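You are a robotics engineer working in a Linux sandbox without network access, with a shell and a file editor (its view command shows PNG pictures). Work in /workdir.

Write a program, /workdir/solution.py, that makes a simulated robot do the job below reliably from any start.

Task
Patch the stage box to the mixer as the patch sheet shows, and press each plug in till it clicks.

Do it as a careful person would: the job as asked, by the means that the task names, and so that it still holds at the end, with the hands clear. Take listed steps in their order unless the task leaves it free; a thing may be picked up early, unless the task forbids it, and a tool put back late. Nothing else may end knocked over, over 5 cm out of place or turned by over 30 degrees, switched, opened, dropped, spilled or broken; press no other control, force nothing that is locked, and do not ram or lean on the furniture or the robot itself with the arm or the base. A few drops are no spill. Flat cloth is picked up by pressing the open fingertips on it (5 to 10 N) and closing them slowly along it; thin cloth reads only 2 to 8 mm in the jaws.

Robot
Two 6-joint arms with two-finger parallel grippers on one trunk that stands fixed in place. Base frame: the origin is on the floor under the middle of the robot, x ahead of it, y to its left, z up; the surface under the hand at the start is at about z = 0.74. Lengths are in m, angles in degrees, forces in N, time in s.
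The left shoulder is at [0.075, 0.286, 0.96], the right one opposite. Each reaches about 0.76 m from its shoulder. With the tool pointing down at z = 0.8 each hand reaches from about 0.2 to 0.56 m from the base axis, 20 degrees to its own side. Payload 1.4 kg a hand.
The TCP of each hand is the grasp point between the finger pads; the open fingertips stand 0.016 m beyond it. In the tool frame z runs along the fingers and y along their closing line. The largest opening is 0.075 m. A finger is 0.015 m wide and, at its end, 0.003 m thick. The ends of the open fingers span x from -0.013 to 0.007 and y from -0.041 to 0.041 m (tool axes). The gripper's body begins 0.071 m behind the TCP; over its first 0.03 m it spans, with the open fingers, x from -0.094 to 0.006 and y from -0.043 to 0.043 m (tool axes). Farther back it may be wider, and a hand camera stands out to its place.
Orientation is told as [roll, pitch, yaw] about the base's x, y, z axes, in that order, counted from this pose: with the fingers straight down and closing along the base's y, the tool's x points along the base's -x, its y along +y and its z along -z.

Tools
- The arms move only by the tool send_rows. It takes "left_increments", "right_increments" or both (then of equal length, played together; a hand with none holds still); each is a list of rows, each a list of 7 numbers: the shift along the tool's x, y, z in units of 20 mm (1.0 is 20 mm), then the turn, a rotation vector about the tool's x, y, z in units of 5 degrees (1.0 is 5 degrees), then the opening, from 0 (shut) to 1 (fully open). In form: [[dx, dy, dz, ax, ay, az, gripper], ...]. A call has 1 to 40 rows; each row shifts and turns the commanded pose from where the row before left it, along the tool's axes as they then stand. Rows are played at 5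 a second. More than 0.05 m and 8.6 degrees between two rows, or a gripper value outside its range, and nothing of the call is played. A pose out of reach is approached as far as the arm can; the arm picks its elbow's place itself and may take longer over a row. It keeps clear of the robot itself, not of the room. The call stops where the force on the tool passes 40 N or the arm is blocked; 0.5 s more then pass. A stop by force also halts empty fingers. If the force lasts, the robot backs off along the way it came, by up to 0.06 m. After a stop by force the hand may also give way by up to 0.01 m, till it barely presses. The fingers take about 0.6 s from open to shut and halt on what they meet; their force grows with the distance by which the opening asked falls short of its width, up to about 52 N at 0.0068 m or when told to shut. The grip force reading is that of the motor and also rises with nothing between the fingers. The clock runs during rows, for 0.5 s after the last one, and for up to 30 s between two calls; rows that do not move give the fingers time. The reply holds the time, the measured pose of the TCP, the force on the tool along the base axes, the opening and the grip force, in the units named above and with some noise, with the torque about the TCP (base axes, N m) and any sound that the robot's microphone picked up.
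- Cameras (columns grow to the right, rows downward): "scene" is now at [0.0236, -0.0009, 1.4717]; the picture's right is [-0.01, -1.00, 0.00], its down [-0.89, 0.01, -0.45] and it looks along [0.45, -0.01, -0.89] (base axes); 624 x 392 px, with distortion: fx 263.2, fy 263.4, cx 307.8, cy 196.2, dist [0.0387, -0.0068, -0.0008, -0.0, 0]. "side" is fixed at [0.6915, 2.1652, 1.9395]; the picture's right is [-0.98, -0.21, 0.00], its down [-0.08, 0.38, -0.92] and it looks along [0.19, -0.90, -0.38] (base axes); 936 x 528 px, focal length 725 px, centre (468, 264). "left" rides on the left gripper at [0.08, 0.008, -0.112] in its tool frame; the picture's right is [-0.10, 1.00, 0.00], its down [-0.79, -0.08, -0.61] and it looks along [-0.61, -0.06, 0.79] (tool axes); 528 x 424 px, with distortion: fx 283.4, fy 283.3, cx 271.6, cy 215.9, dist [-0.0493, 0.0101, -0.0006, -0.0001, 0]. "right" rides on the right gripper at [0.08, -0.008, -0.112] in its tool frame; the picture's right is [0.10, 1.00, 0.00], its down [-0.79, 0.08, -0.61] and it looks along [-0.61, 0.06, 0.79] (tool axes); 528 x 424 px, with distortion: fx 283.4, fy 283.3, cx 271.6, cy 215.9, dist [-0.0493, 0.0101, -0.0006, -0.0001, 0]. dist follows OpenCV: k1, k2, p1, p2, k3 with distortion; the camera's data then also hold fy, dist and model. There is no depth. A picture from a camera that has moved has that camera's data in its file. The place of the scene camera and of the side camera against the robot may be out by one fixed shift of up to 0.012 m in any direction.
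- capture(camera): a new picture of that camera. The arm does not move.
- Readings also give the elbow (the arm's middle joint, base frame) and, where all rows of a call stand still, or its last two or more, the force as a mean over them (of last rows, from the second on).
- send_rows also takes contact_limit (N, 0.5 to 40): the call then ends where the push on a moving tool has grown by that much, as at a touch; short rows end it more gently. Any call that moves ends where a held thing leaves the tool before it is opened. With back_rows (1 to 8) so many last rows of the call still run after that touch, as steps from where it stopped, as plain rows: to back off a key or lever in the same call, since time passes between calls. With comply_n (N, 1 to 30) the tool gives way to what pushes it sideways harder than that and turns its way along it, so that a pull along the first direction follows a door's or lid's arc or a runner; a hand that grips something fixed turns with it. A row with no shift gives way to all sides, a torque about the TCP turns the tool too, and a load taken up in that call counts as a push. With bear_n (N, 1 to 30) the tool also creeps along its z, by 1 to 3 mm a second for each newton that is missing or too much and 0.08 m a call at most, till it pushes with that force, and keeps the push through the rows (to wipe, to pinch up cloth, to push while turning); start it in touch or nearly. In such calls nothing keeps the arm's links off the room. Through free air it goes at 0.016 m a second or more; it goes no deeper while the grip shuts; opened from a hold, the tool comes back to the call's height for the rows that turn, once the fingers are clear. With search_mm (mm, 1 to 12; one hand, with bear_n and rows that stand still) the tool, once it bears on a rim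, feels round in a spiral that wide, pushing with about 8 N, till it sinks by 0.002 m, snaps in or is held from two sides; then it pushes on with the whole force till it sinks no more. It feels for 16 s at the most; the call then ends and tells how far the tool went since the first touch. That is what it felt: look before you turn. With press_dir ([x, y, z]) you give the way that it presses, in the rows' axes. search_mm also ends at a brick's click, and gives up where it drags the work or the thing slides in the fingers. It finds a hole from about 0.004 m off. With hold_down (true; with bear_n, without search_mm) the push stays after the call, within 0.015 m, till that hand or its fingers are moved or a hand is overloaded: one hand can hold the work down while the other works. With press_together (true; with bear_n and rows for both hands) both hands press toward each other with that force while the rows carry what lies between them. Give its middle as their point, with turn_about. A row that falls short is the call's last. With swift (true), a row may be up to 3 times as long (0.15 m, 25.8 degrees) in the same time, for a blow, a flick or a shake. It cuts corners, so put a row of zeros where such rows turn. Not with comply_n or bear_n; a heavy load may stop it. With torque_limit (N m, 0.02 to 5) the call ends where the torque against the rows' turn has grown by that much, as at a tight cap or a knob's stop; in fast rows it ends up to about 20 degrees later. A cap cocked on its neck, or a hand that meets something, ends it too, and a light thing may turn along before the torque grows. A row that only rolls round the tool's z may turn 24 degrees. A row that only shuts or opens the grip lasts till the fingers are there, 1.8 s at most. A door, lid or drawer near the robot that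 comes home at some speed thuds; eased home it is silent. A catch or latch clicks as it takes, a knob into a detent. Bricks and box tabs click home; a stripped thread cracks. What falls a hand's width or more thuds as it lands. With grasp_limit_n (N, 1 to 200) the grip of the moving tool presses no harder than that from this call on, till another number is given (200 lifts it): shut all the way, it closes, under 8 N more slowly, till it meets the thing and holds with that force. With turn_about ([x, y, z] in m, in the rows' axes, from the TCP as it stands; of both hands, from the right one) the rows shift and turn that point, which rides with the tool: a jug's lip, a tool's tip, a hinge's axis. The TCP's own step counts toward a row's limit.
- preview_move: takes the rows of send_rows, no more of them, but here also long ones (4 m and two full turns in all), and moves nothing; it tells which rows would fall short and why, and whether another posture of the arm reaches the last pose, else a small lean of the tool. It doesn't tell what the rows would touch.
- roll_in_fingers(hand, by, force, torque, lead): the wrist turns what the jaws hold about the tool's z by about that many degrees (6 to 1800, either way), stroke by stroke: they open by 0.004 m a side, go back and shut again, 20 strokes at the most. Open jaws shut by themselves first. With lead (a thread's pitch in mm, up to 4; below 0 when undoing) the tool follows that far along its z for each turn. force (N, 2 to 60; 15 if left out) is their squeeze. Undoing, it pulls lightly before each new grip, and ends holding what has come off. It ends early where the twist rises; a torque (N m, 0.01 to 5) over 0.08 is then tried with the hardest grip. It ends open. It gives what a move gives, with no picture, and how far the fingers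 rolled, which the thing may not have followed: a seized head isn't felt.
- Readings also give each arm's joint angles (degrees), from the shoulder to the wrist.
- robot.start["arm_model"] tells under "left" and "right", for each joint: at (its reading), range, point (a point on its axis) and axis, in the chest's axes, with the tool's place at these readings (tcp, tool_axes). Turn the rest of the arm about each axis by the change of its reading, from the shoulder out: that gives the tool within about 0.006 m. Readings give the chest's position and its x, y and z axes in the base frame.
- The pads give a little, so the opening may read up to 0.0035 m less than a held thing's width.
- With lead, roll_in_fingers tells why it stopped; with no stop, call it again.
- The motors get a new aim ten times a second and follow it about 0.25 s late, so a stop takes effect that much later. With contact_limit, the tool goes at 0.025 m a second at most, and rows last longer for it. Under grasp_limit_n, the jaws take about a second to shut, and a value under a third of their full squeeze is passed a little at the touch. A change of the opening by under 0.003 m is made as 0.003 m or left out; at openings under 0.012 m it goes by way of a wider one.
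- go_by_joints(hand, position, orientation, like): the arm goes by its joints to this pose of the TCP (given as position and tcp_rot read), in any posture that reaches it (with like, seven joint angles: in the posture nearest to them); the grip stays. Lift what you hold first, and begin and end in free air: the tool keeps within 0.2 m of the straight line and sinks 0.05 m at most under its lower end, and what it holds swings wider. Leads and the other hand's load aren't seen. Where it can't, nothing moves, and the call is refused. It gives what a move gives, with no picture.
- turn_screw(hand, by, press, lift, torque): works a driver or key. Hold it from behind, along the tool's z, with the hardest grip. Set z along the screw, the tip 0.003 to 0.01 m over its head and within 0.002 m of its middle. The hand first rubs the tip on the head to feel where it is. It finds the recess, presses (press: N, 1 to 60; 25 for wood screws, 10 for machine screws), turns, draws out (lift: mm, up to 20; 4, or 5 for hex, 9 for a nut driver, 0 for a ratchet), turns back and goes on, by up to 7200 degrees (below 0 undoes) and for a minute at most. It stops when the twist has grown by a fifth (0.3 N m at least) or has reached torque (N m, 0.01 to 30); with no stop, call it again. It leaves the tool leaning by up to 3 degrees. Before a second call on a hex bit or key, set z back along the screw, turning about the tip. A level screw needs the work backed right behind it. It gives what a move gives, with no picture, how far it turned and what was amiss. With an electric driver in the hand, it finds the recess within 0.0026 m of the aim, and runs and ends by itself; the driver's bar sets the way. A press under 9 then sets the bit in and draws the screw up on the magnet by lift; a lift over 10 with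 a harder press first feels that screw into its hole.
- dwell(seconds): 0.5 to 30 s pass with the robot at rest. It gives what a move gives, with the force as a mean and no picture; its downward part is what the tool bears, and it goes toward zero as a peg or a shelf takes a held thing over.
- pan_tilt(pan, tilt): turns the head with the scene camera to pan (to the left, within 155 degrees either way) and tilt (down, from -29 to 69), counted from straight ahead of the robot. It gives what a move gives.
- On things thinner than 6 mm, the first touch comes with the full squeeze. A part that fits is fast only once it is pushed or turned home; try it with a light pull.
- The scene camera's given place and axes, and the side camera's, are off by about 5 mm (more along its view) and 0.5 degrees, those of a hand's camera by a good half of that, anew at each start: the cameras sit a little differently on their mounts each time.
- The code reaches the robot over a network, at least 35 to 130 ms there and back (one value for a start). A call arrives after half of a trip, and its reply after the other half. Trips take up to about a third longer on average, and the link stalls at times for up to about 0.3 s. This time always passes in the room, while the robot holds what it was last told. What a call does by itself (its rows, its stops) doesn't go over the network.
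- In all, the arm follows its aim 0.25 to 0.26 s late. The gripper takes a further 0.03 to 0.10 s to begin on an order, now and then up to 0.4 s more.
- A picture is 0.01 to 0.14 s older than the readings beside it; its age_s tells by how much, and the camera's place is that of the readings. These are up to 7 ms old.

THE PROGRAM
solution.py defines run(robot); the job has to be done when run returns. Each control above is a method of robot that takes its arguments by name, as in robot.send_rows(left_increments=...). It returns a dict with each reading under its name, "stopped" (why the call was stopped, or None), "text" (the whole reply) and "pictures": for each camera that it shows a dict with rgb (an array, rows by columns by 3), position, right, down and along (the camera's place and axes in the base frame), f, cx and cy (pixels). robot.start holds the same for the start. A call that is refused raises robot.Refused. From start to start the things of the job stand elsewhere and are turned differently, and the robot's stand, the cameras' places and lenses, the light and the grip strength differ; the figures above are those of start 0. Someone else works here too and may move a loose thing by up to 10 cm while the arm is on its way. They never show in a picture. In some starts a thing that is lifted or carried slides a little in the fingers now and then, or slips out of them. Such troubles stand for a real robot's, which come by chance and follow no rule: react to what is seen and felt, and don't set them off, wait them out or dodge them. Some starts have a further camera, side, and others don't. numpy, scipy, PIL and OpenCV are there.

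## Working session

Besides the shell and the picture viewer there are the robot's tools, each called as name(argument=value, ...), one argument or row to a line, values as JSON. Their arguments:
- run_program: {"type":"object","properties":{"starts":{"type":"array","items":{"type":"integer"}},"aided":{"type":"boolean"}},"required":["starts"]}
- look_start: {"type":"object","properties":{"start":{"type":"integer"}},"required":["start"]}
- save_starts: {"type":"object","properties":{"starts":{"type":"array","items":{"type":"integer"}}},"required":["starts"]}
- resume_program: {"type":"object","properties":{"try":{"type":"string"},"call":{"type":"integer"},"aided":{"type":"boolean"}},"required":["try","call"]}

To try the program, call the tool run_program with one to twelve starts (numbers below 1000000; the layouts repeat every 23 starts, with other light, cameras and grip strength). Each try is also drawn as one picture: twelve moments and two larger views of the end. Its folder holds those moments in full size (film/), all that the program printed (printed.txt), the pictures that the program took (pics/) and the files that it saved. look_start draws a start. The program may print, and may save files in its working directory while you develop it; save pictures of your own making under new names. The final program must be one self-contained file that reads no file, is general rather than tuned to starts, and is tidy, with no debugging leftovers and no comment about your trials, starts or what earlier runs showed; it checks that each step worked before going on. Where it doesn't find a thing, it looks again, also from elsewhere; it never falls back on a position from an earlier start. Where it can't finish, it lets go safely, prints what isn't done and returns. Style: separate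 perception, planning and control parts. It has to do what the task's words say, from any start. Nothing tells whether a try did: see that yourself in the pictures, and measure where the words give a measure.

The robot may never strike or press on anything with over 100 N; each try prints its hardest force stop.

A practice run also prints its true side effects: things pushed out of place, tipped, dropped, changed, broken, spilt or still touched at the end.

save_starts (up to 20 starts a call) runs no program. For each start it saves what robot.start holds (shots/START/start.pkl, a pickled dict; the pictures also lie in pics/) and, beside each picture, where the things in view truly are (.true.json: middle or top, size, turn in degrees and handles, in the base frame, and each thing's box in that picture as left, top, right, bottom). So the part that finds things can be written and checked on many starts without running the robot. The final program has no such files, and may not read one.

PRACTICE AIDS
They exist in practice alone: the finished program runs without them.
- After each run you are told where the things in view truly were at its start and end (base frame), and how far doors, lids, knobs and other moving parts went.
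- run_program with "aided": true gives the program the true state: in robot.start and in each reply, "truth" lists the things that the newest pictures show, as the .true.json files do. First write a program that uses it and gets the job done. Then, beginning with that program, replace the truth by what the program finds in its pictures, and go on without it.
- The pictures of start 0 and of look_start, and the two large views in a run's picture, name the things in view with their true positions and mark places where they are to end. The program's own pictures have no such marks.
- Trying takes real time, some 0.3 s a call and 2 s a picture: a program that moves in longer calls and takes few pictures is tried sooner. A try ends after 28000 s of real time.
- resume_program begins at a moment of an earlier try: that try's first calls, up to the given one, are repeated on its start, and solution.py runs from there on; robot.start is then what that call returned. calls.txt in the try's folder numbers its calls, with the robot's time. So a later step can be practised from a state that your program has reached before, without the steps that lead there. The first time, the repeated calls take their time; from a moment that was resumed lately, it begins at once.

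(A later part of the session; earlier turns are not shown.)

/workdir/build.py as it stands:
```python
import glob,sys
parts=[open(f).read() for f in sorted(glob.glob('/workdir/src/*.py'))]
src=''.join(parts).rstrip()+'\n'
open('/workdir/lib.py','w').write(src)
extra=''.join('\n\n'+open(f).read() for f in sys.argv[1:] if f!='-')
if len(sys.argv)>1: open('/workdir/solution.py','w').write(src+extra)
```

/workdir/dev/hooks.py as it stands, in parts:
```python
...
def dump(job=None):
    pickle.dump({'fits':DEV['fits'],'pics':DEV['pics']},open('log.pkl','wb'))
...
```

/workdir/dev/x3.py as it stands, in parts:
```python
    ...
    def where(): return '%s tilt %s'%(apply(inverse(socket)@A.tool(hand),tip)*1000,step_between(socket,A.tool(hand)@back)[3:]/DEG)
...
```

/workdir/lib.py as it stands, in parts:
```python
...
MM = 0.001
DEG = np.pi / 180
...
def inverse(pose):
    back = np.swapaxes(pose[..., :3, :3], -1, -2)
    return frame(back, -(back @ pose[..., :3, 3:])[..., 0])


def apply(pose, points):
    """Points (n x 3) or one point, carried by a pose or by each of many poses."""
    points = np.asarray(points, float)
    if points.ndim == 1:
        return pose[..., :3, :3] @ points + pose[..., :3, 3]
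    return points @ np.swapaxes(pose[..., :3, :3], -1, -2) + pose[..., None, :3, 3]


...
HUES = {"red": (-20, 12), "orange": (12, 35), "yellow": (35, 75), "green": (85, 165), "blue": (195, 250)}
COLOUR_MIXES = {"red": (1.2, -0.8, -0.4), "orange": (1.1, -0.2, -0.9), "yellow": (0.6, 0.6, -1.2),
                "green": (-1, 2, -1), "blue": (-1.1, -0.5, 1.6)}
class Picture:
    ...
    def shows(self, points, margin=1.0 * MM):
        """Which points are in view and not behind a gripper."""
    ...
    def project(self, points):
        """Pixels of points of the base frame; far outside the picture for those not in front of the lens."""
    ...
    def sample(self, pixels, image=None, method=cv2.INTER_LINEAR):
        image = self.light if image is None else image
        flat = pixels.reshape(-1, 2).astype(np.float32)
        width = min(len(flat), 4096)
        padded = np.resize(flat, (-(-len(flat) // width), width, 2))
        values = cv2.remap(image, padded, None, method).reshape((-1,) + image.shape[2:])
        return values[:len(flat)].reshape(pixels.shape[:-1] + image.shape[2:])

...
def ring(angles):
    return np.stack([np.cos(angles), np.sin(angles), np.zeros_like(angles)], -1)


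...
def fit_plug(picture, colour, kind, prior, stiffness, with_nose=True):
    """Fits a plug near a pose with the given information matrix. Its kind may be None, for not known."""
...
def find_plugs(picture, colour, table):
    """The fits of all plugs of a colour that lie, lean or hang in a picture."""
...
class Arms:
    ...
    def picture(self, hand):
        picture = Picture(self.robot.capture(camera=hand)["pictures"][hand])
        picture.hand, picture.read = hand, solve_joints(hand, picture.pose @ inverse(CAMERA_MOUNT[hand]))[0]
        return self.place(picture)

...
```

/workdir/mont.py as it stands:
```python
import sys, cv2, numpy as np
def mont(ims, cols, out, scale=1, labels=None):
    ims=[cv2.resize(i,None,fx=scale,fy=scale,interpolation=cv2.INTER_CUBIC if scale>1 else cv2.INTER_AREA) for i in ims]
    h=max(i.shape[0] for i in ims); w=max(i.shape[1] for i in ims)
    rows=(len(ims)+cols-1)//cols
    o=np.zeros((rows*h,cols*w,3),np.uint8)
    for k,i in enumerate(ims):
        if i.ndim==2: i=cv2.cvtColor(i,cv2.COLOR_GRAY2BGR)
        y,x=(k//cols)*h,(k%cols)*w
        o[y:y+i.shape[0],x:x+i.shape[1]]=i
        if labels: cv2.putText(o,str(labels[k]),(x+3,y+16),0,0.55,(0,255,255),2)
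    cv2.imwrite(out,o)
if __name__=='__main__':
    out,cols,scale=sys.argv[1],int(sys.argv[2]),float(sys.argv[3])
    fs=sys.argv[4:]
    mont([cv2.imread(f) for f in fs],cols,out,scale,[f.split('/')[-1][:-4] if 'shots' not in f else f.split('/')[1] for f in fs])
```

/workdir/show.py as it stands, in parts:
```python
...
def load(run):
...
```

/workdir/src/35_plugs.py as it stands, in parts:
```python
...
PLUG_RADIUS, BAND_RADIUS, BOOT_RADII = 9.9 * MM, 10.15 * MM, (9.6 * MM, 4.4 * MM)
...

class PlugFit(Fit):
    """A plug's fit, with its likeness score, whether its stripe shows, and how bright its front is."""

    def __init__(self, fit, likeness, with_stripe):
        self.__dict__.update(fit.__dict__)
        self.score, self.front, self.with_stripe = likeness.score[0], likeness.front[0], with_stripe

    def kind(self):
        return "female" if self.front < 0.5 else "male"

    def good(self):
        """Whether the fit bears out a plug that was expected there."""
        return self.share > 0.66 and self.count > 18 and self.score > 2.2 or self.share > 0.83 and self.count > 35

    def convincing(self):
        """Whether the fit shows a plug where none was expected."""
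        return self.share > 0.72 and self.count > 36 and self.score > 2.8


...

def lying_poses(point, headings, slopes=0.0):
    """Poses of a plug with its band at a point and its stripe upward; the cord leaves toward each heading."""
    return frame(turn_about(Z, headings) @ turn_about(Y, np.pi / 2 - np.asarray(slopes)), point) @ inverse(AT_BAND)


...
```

View /workdir/v/a.png

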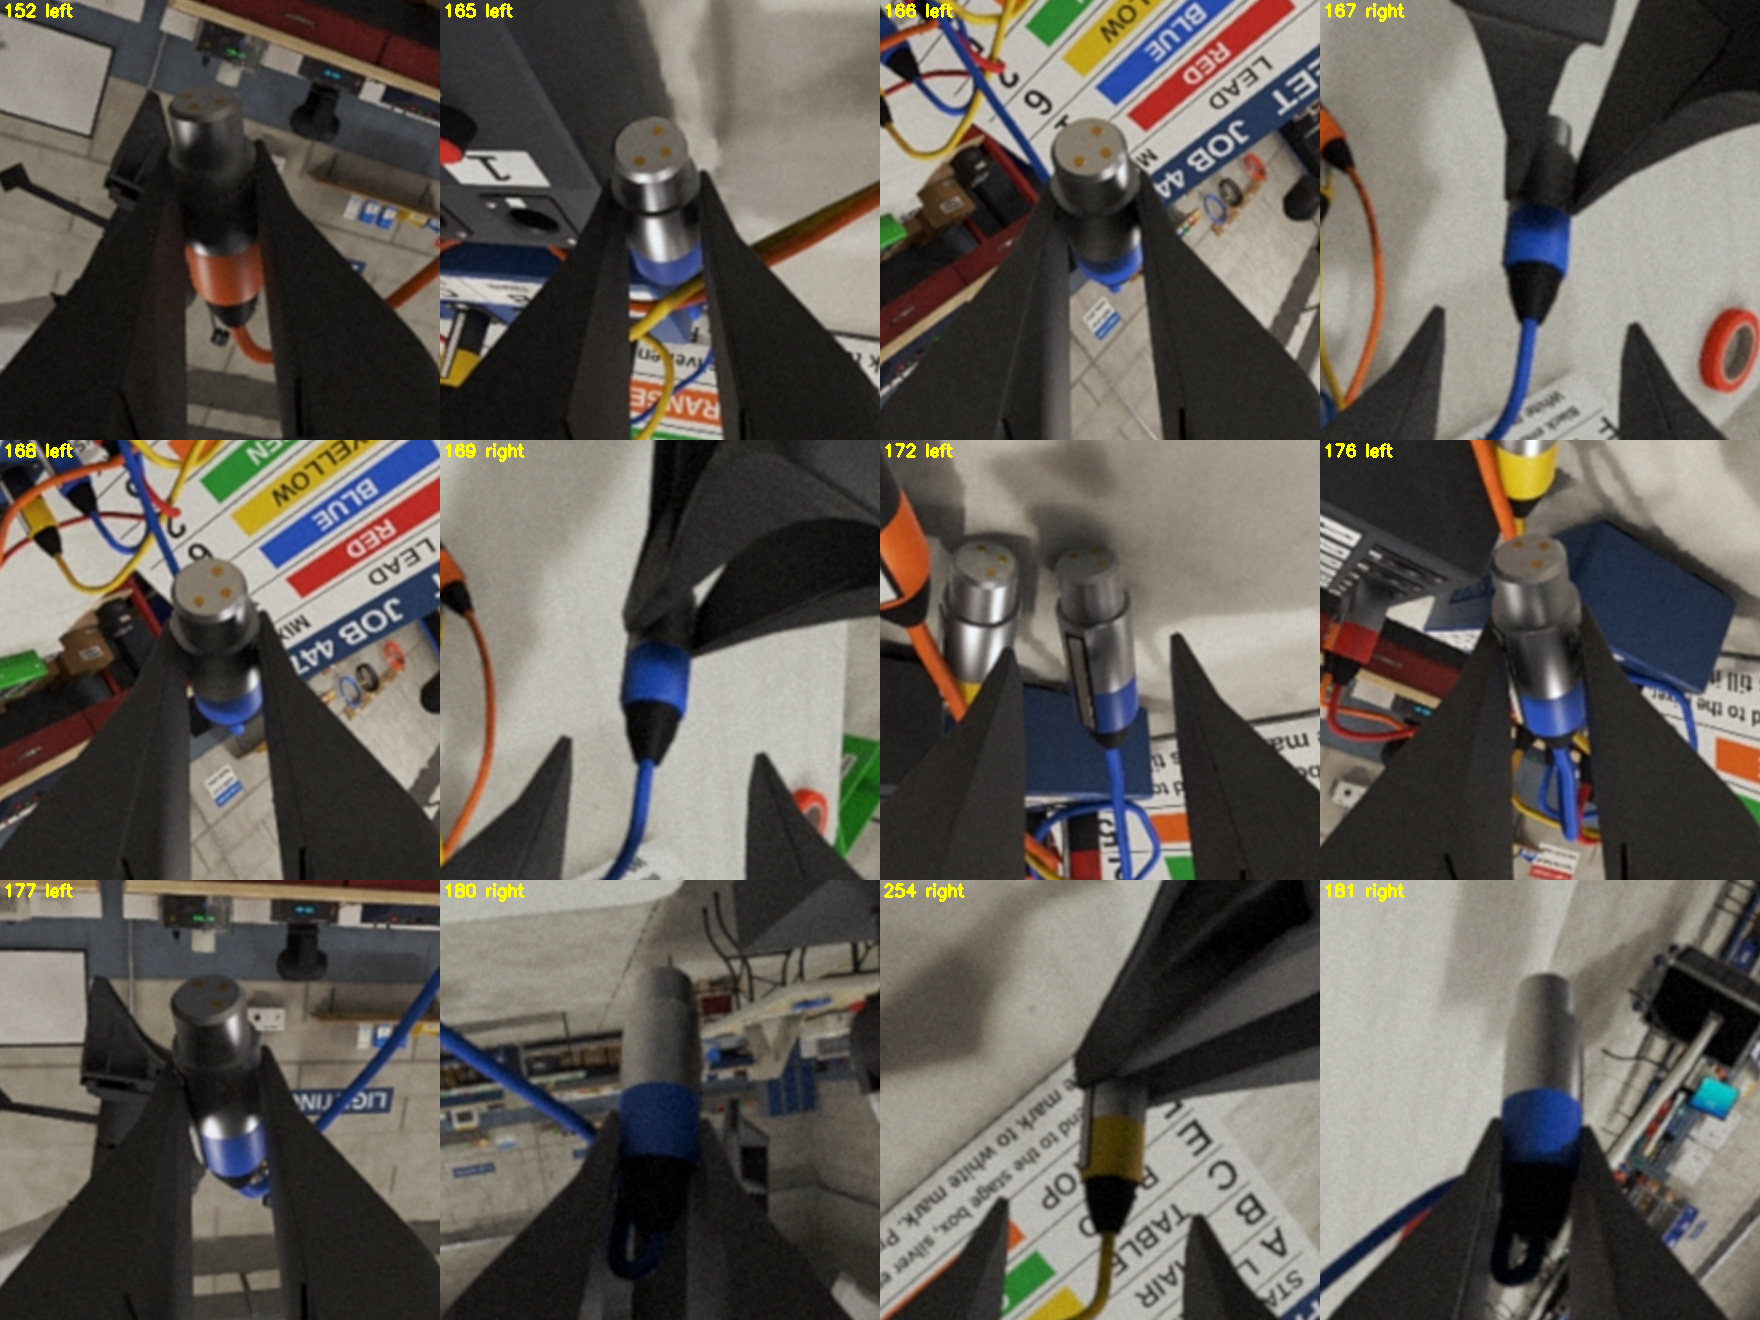

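```bash
cd /workdir && python3 build.py && cat > t28.py <<'E'
from show import *
import sys
def unwrap(p,pose,im=None):
    eye=apply(inverse(pose),p.pose[:3,3]);b=np.arctan2(eye[1],eye[0])
    th=b+np.arange(-90,90.1,1.5)*DEG;z=np.arange(-2,44,.4)*MM
    pts=10.1*MM*ring(th)[None]+z[:,None,None]*Z
    W=apply(pose,pts.reshape(-1,3));sh=p.shows(W).reshape(pts.shape[:2])
    u=p.sample(p.project(W),p.tones if im is None else im,cv2.INTER_CUBIC).reshape(pts.shape)
    return u,sh
if __name__=='__main__':
    ims=[];labs=[]
    rng=np.random.default_rng(int(sys.argv[1]))
    for run in ('017_start0','017_start6'):
        L,pic,d=load(run)
        F=[f for f in L['fits'] if f[0]=='plug' and f[6] and f[7] is not None]
        F=list({f[1]:f for f in F}.values())
        for k in sorted(rng.choice(len(F),30,replace=False)):
            f=F[k];p=pic(f[1]);p.pose=f[2]
            u,sh=unwrap(p,f[5]);u=u*np.where(sh,1,.5)[...,None]
            ims.append(cv2.resize((np.clip(u,0,1)*255).astype(np.uint8)[...,::-1],None,fx=1.5,fy=1.5));labs.append('%s %d %s'%(run[-1],f[1],f[4][0]))
    mont(ims,10,'v/a.png',1,labs)
E
python3 t28.py 0
```

```text
(no output)
```

View /workdir/v/a.png

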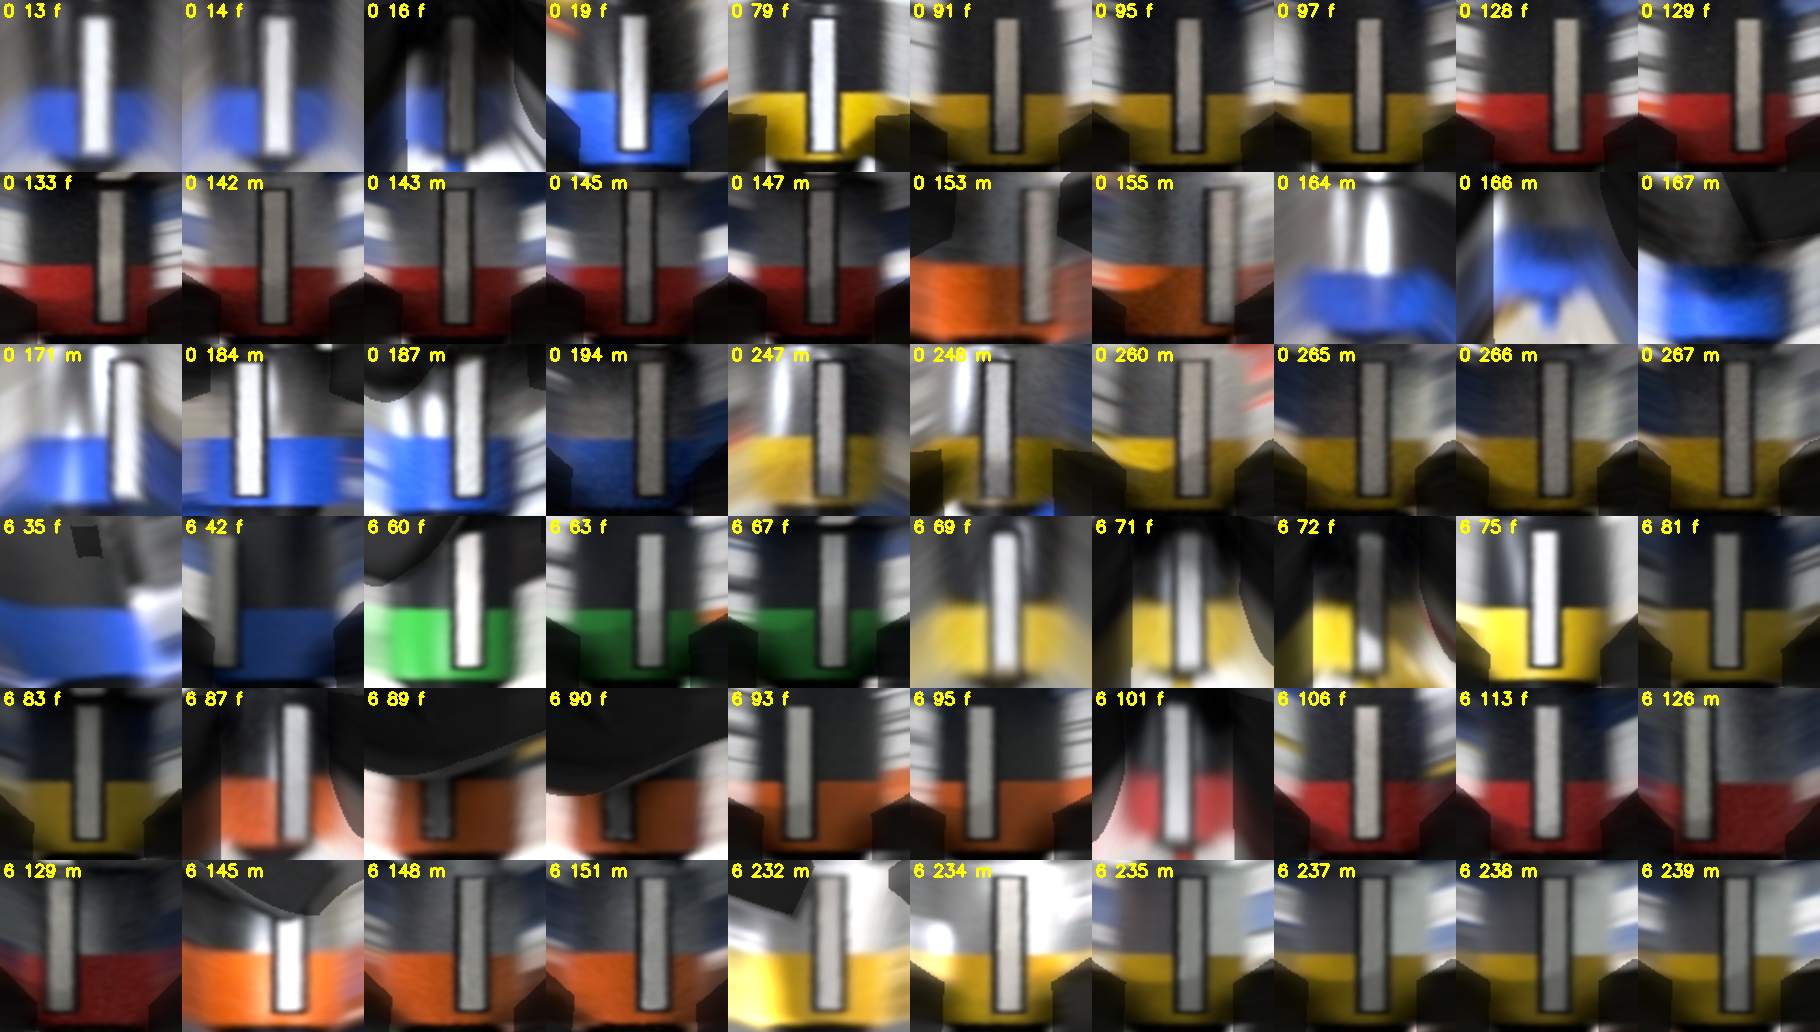

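```bash
cd /workdir && cat > t29.py <<'E'
from show import *
import cProfile,pstats,time
L,pic,d=load('017_start0')
F=[f for f in L['fits'] if f[0]=='plug' and f[7] is not None][::6]
P=[pic(f[1]) for f in F]
def a():
    for f,p in zip(F,P):
        p.pose=f[2];fit_plug(p,f[3],f[4],f[7],f[8])
t=time.time();cProfile.run('a()','/tmp/p');print(len(F),time.time()-t)
pstats.Stats('/tmp/p').sort_stats('cumtime').print_stats(22)
p=pic(11)
def b():
    for n in (11,31,32,33):
        p=pic(n)
        for c in HUES: find_plugs(p,c,.74)
t=time.time();cProfile.run('b()','/tmp/p');print(time.time()-t)
pstats.Stats('/tmp/p').sort_stats('cumtime').print_stats(22)
E
python3 t29.py | cut -c1-150 | grep -v '^$'
```

```text
25 5.20186710357666
Sun Jan  3 01:44:08 2027    /tmp/p
         3437814 function calls in 5.200 seconds
   Ordered by: cumulative time
   List reduced from 253 to 22 due to restriction <22>
   ncalls  tottime  percall  cumtime  percall filename:lineno(function)
        1    0.000    0.000    5.200    5.200 {built-in method builtins.exec}
        1    0.000    0.000    5.200    5.200 <string>:1(<module>)
        1    0.000    0.000    5.200    5.200 /workdir/t29.py:6(a)
       25    0.002    0.000    5.200    0.208 /workdir/lib.py:707(fit_plug)
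       46    0.001    0.000    3.699    0.080 /workdir/lib.py:724(fits)
      184    0.150    0.001    3.698    0.020 /workdir/lib.py:395(fit_pose)
      836    0.004    0.000    1.900    0.002 /workdir/lib.py:725(<lambda>)
      836    0.076    0.000    1.896    0.002 /workdir/lib.py:589(plug_edges)
      150    0.121    0.001    1.390    0.009 /workdir/lib.py:636(__init__)
       25    0.035    0.001    1.377    0.055 /workdir/lib.py:672(refine_likeness)
     6988    0.740    0.000    0.876    0.000 /workdir/lib.py:277(project)
      986    0.040    0.000    0.871    0.001 /workdir/lib.py:266(shows)
     3344    0.081    0.000    0.642    0.000 /workdir/lib.py:596(outline)
    80023    0.592    0.000    0.592    0.000 {method 'reduce' of 'numpy.ufunc' objects}
      836    0.130    0.000    0.591    0.001 /workdir/lib.py:355(find_edges)
    12368    0.085    0.000    0.576    0.000 /workdir/lib.py:327(add)
    13804    0.336    0.000    0.548    0.000 /workdir/lib.py:181(blocks)
      150    0.066    0.000    0.354    0.002 /workdir/lib.py:257(shade)
     2964    0.021    0.000    0.353    0.000 /workdir/lib.py:604(arc)
     2734    0.098    0.000    0.335    0.000 /workdir/lib.py:76(step_between)
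32.407835245132446
Sun Jan  3 01:44:41 2027    /tmp/p
         21867408 function calls in 32.406 seconds
   Ordered by: cumulative time
   List reduced from 316 to 22 due to restriction <22>
   ncalls  tottime  percall  cumtime  percall filename:lineno(function)
        1    0.000    0.000   32.406   32.406 {built-in method builtins.exec}
        1    0.001    0.001   32.406   32.406 <string>:1(<module>)
        1    0.001    0.001   32.405   32.405 /workdir/t29.py:12(b)
       20    0.008    0.000   32.331    1.617 /workdir/lib.py:771(find_plugs)
      176    0.011    0.000   28.532    0.162 /workdir/lib.py:707(fit_plug)
      347    0.008    0.000   22.252    0.064 /workdir/lib.py:724(fits)
     1388    0.928    0.001   22.245    0.016 /workdir/lib.py:395(fit_pose)
     5899    0.023    0.000   11.294    0.002 /workdir/lib.py:725(<lambda>)
     5899    0.282    0.000   11.271    0.002 /workdir/lib.py:589(plug_edges)
     1700    1.153    0.001    7.628    0.004 /workdir/lib.py:636(__init__)
    49185    5.159    0.000    6.038    0.000 /workdir/lib.py:277(project)
      176    0.122    0.001    5.478    0.031 /workdir/lib.py:672(refine_likeness)
     6955    0.252    0.000    5.150    0.001 /workdir/lib.py:266(shows)
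    23596    0.542    0.000    4.349    0.000 /workdir/lib.py:596(outline)
    97370    2.213    0.000    3.544    0.000 /workdir/lib.py:181(blocks)
     5790    0.750    0.000    3.327    0.001 /workdir/lib.py:355(find_edges)
    66468    0.451    0.000    3.080    0.000 /workdir/lib.py:327(add)
   532416    2.417    0.000    2.417    0.000 {method 'reduce' of 'numpy.ufunc' objects}
    19554    0.133    0.000    2.296    0.000 /workdir/lib.py:604(arc)
      644    0.028    0.000    2.233    0.003 /workdir/lib.py:761(guess_pose)
    18937    0.557    0.000    2.038    0.000 /workdir/lib.py:76(step_between)
```

```bash
cd /workdir && python3 - <<'E'
import re
s=open('src/35_plugs.py').read()
old=s[s.index("class PlugFit(Fit):"):s.index("def lying_poses(")]
new='''def band_colours(picture, pose, colour):
    """Goes round the near side of a plug's band. Returns the angles, which of them are in view, and there how much of
    the light has the band's colour, as an amount and as a share."""
    eye = apply(inverse(pose), picture.pose[:3, 3])
    angles = np.arctan2(eye[1], eye[0]) + np.arange(-72, 73, 3) * DEG
    points = apply(pose, (BAND_RADIUS * ring(angles) + np.linspace(25, 36, 6)[:, None, None] * MM * Z).reshape(-1, 3))
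    shown = picture.shows(points, 0.5 * MM).reshape(6, -1)
    light = (picture.sample(picture.project(points)).reshape(6, -1, 3) * shown[..., None]).sum(0) / np.maximum(shown.sum(0), 1)[:, None]
    mix = np.array(COLOUR_MIXES[colour])
    amount = light @ mix / mix.clip(0).sum()
    return angles, shown.sum(0) >= 2, amount, amount / (light.max(1) + 0.004)


def stripe_roll(picture, pose, colour):
    """The roll that brings a pose's stripe to where a colourless gap shows in the band, and how clear that gap is.
    Unlike the stripe, a glint leaves the band's colour in the light."""
    angles, shown, amount, share = band_colours(picture, pose, colour)
    apart = np.abs(angles[:, None] - angles) / DEG
    gap = shown & (apart < 10)
    clearness = 1.0
    for values in (amount, share):
        flanks = [shown & (apart > 19) & (apart < 34) & (side * (angles - angles[:, None]) > 0) for side in (-1, 1)]
        inside, *beside = (part @ values / np.maximum(part.sum(1), 1) for part in [gap] + flanks)
        beside = np.where([flank.sum(1) >= 3 for flank in flanks], beside, np.max(beside, 0))
        clearness = np.minimum(clearness, 1 - np.maximum(inside, 0) / np.maximum(np.mean(beside, 0), 1e-4))
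    clearness *= (gap.sum(1) >= 6) * (np.max(beside, 0) > 0.25) * np.minimum(np.min(beside, 0) / np.maximum(np.max(beside, 0), 0.01) + 0.6, 1)
    best = np.convolve(np.maximum(clearness, 0), np.ones(3), "same").argmax()
    return (angles[best] % (2 * np.pi)) - np.pi, clearness[best]


'''+old
open('src/35_plugs.py','w').write(s.replace(old,new))
E
python3 build.py && cat > t30.py <<'E'
from show import *
from t28 import unwrap
R=[]
for run in ('017_start0','017_start6','016','015'):
    L,pic,d=load(run)
    F=[f for f in L['fits'] if f[0]=='plug']
    F=list({(f[1],f[3],f[4]):f for f in F}.values())
    last=None
    for f in F:
        if f[7] is not None and f[8][1,1]>9e5 and f[1]%3: continue
        if last is None or last.n!=f[1]: last=pic(f[1])
        p=last;p.pose=f[2]
        r,c=stripe_roll(p,f[5],f[3])
        eye=apply(inverse(f[5]),p.pose[:3,3]);b=np.arctan2(eye[1],eye[0])
        u,sh=unwrap(p,f[5]);u=u*np.where(sh,1,.5)[...,None];u=(np.clip(u,0,1)*255).astype(np.uint8)[...,::-1].copy()
        off=((r+np.pi-b+np.pi)%(2*np.pi)-np.pi)/DEG
        cv2.line(u,(int(60+off/1.5),105),(int(60+off/1.5),114),(0,255,0),1)
        R.append((c,r/DEG,f[6],run[-1],f[1],f[3][0]+f[4][0],u,off))
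pickle.dump(R,open('/tmp/R.pkl','wb'))
c=np.array([r[0] for r in R]);st=np.array([r[2] for r in R])
print(len(R));print(np.histogram(c[st],np.arange(-.2,1.11,.1))[0],np.histogram(c[~st],np.arange(-.2,1.11,.1))[0])
S=sorted([r for r in R if (r[2] and r[0]<.72) or (not r[2] and r[0]>.3)],key=lambda r:r[0])
print(len(S))
mont([cv2.resize(r[6],None,fx=1.25,fy=1.25) for r in S[-96:]],12,'v/a.png',1,['%.2f %d %s%d %s'%(r[0],r[2],r[3]+':',r[4],r[5]) for r in S[-96:]])
E
python3 t30.py
```

```text
Traceback (most recent call last):
  File "/workdir/t30.py", line 10, in <module>
    if f[7] is not None and f[8][1,1]>9e5 and f[1]%3: continue
                            ~~~~^^^^^
TypeError: 'NoneType' object is not subscriptable
```

View /workdir/v/a.png

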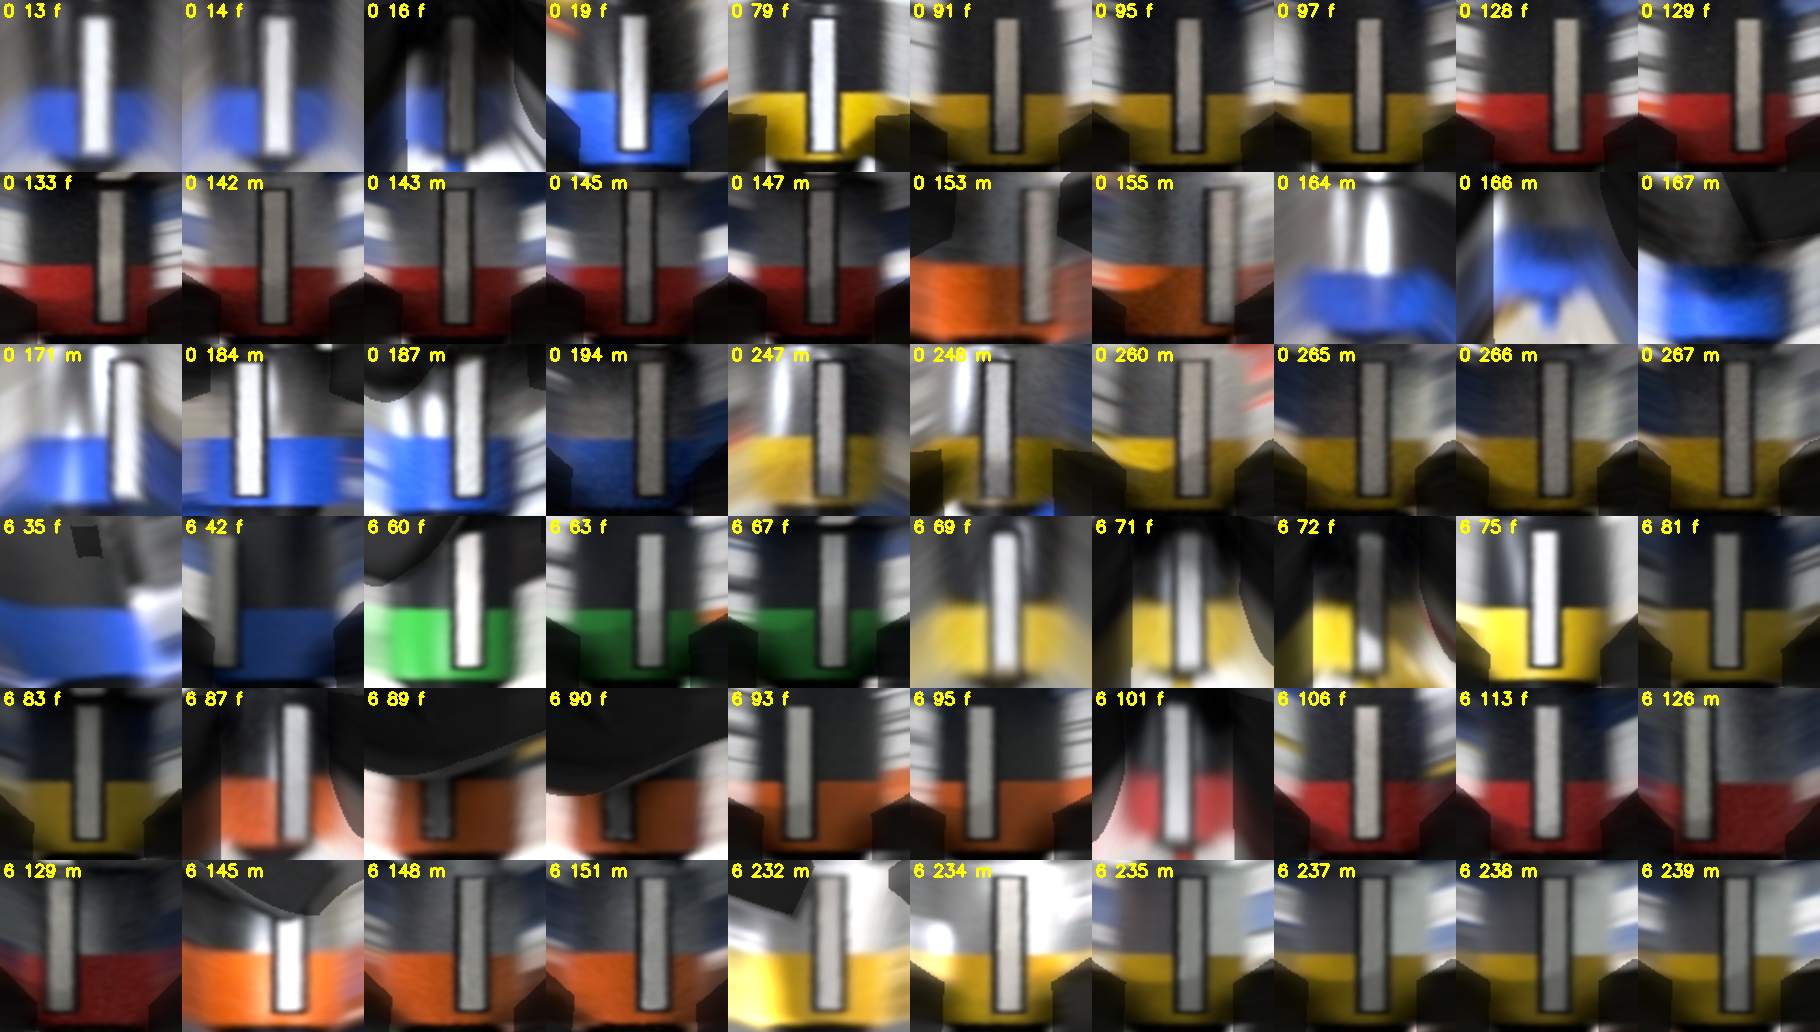

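```bash
cd /workdir && sed -i 's/if f\[7\] is not None and f\[8\]\[1,1\]/if len(f)>8 and f[8] is not None and f[8][1,1]/' t30.py && python3 t30.py
```

```text
Traceback (most recent call last):
  File "/workdir/t30.py", line 5, in <module>
    L,pic,d=load(run)
            ~~~~^^^^^
  File "/workdir/show.py", line 7, in load
    L=pickle.load(open(d+'/log.pkl','rb'))
                  ~~~~^^^^^^^^^^^^^^^^^^^
FileNotFoundError: [Errno 2] No such file or directory: 'runs/015_start0/log.pkl'
```

```bash
cd /workdir && ls runs/*/log.pkl; sed -i "s/,'016','015')/,'016')/" t30.py && python3 t30.py
```

```text
runs/003_start0/log.pkl
runs/004_start0/log.pkl
runs/005_start0/log.pkl
runs/006_start13/log.pkl
runs/006_start7/log.pkl
runs/007_start9/log.pkl
runs/008_start0/log.pkl
runs/009_start0/log.pkl
runs/010_start0/log.pkl
runs/011_start0/log.pkl
runs/012_start0/log.pkl
runs/013_start0/log.pkl
runs/014_start0/log.pkl
runs/016_start0/log.pkl
runs/017_start0/log.pkl
runs/017_start6/log.pkl
474
[  0   0   6   6   4   3   3   3   5  28  67 199   0] [ 0  1 34 63 23 14  2  2  2  4  4  1  0]
59
```

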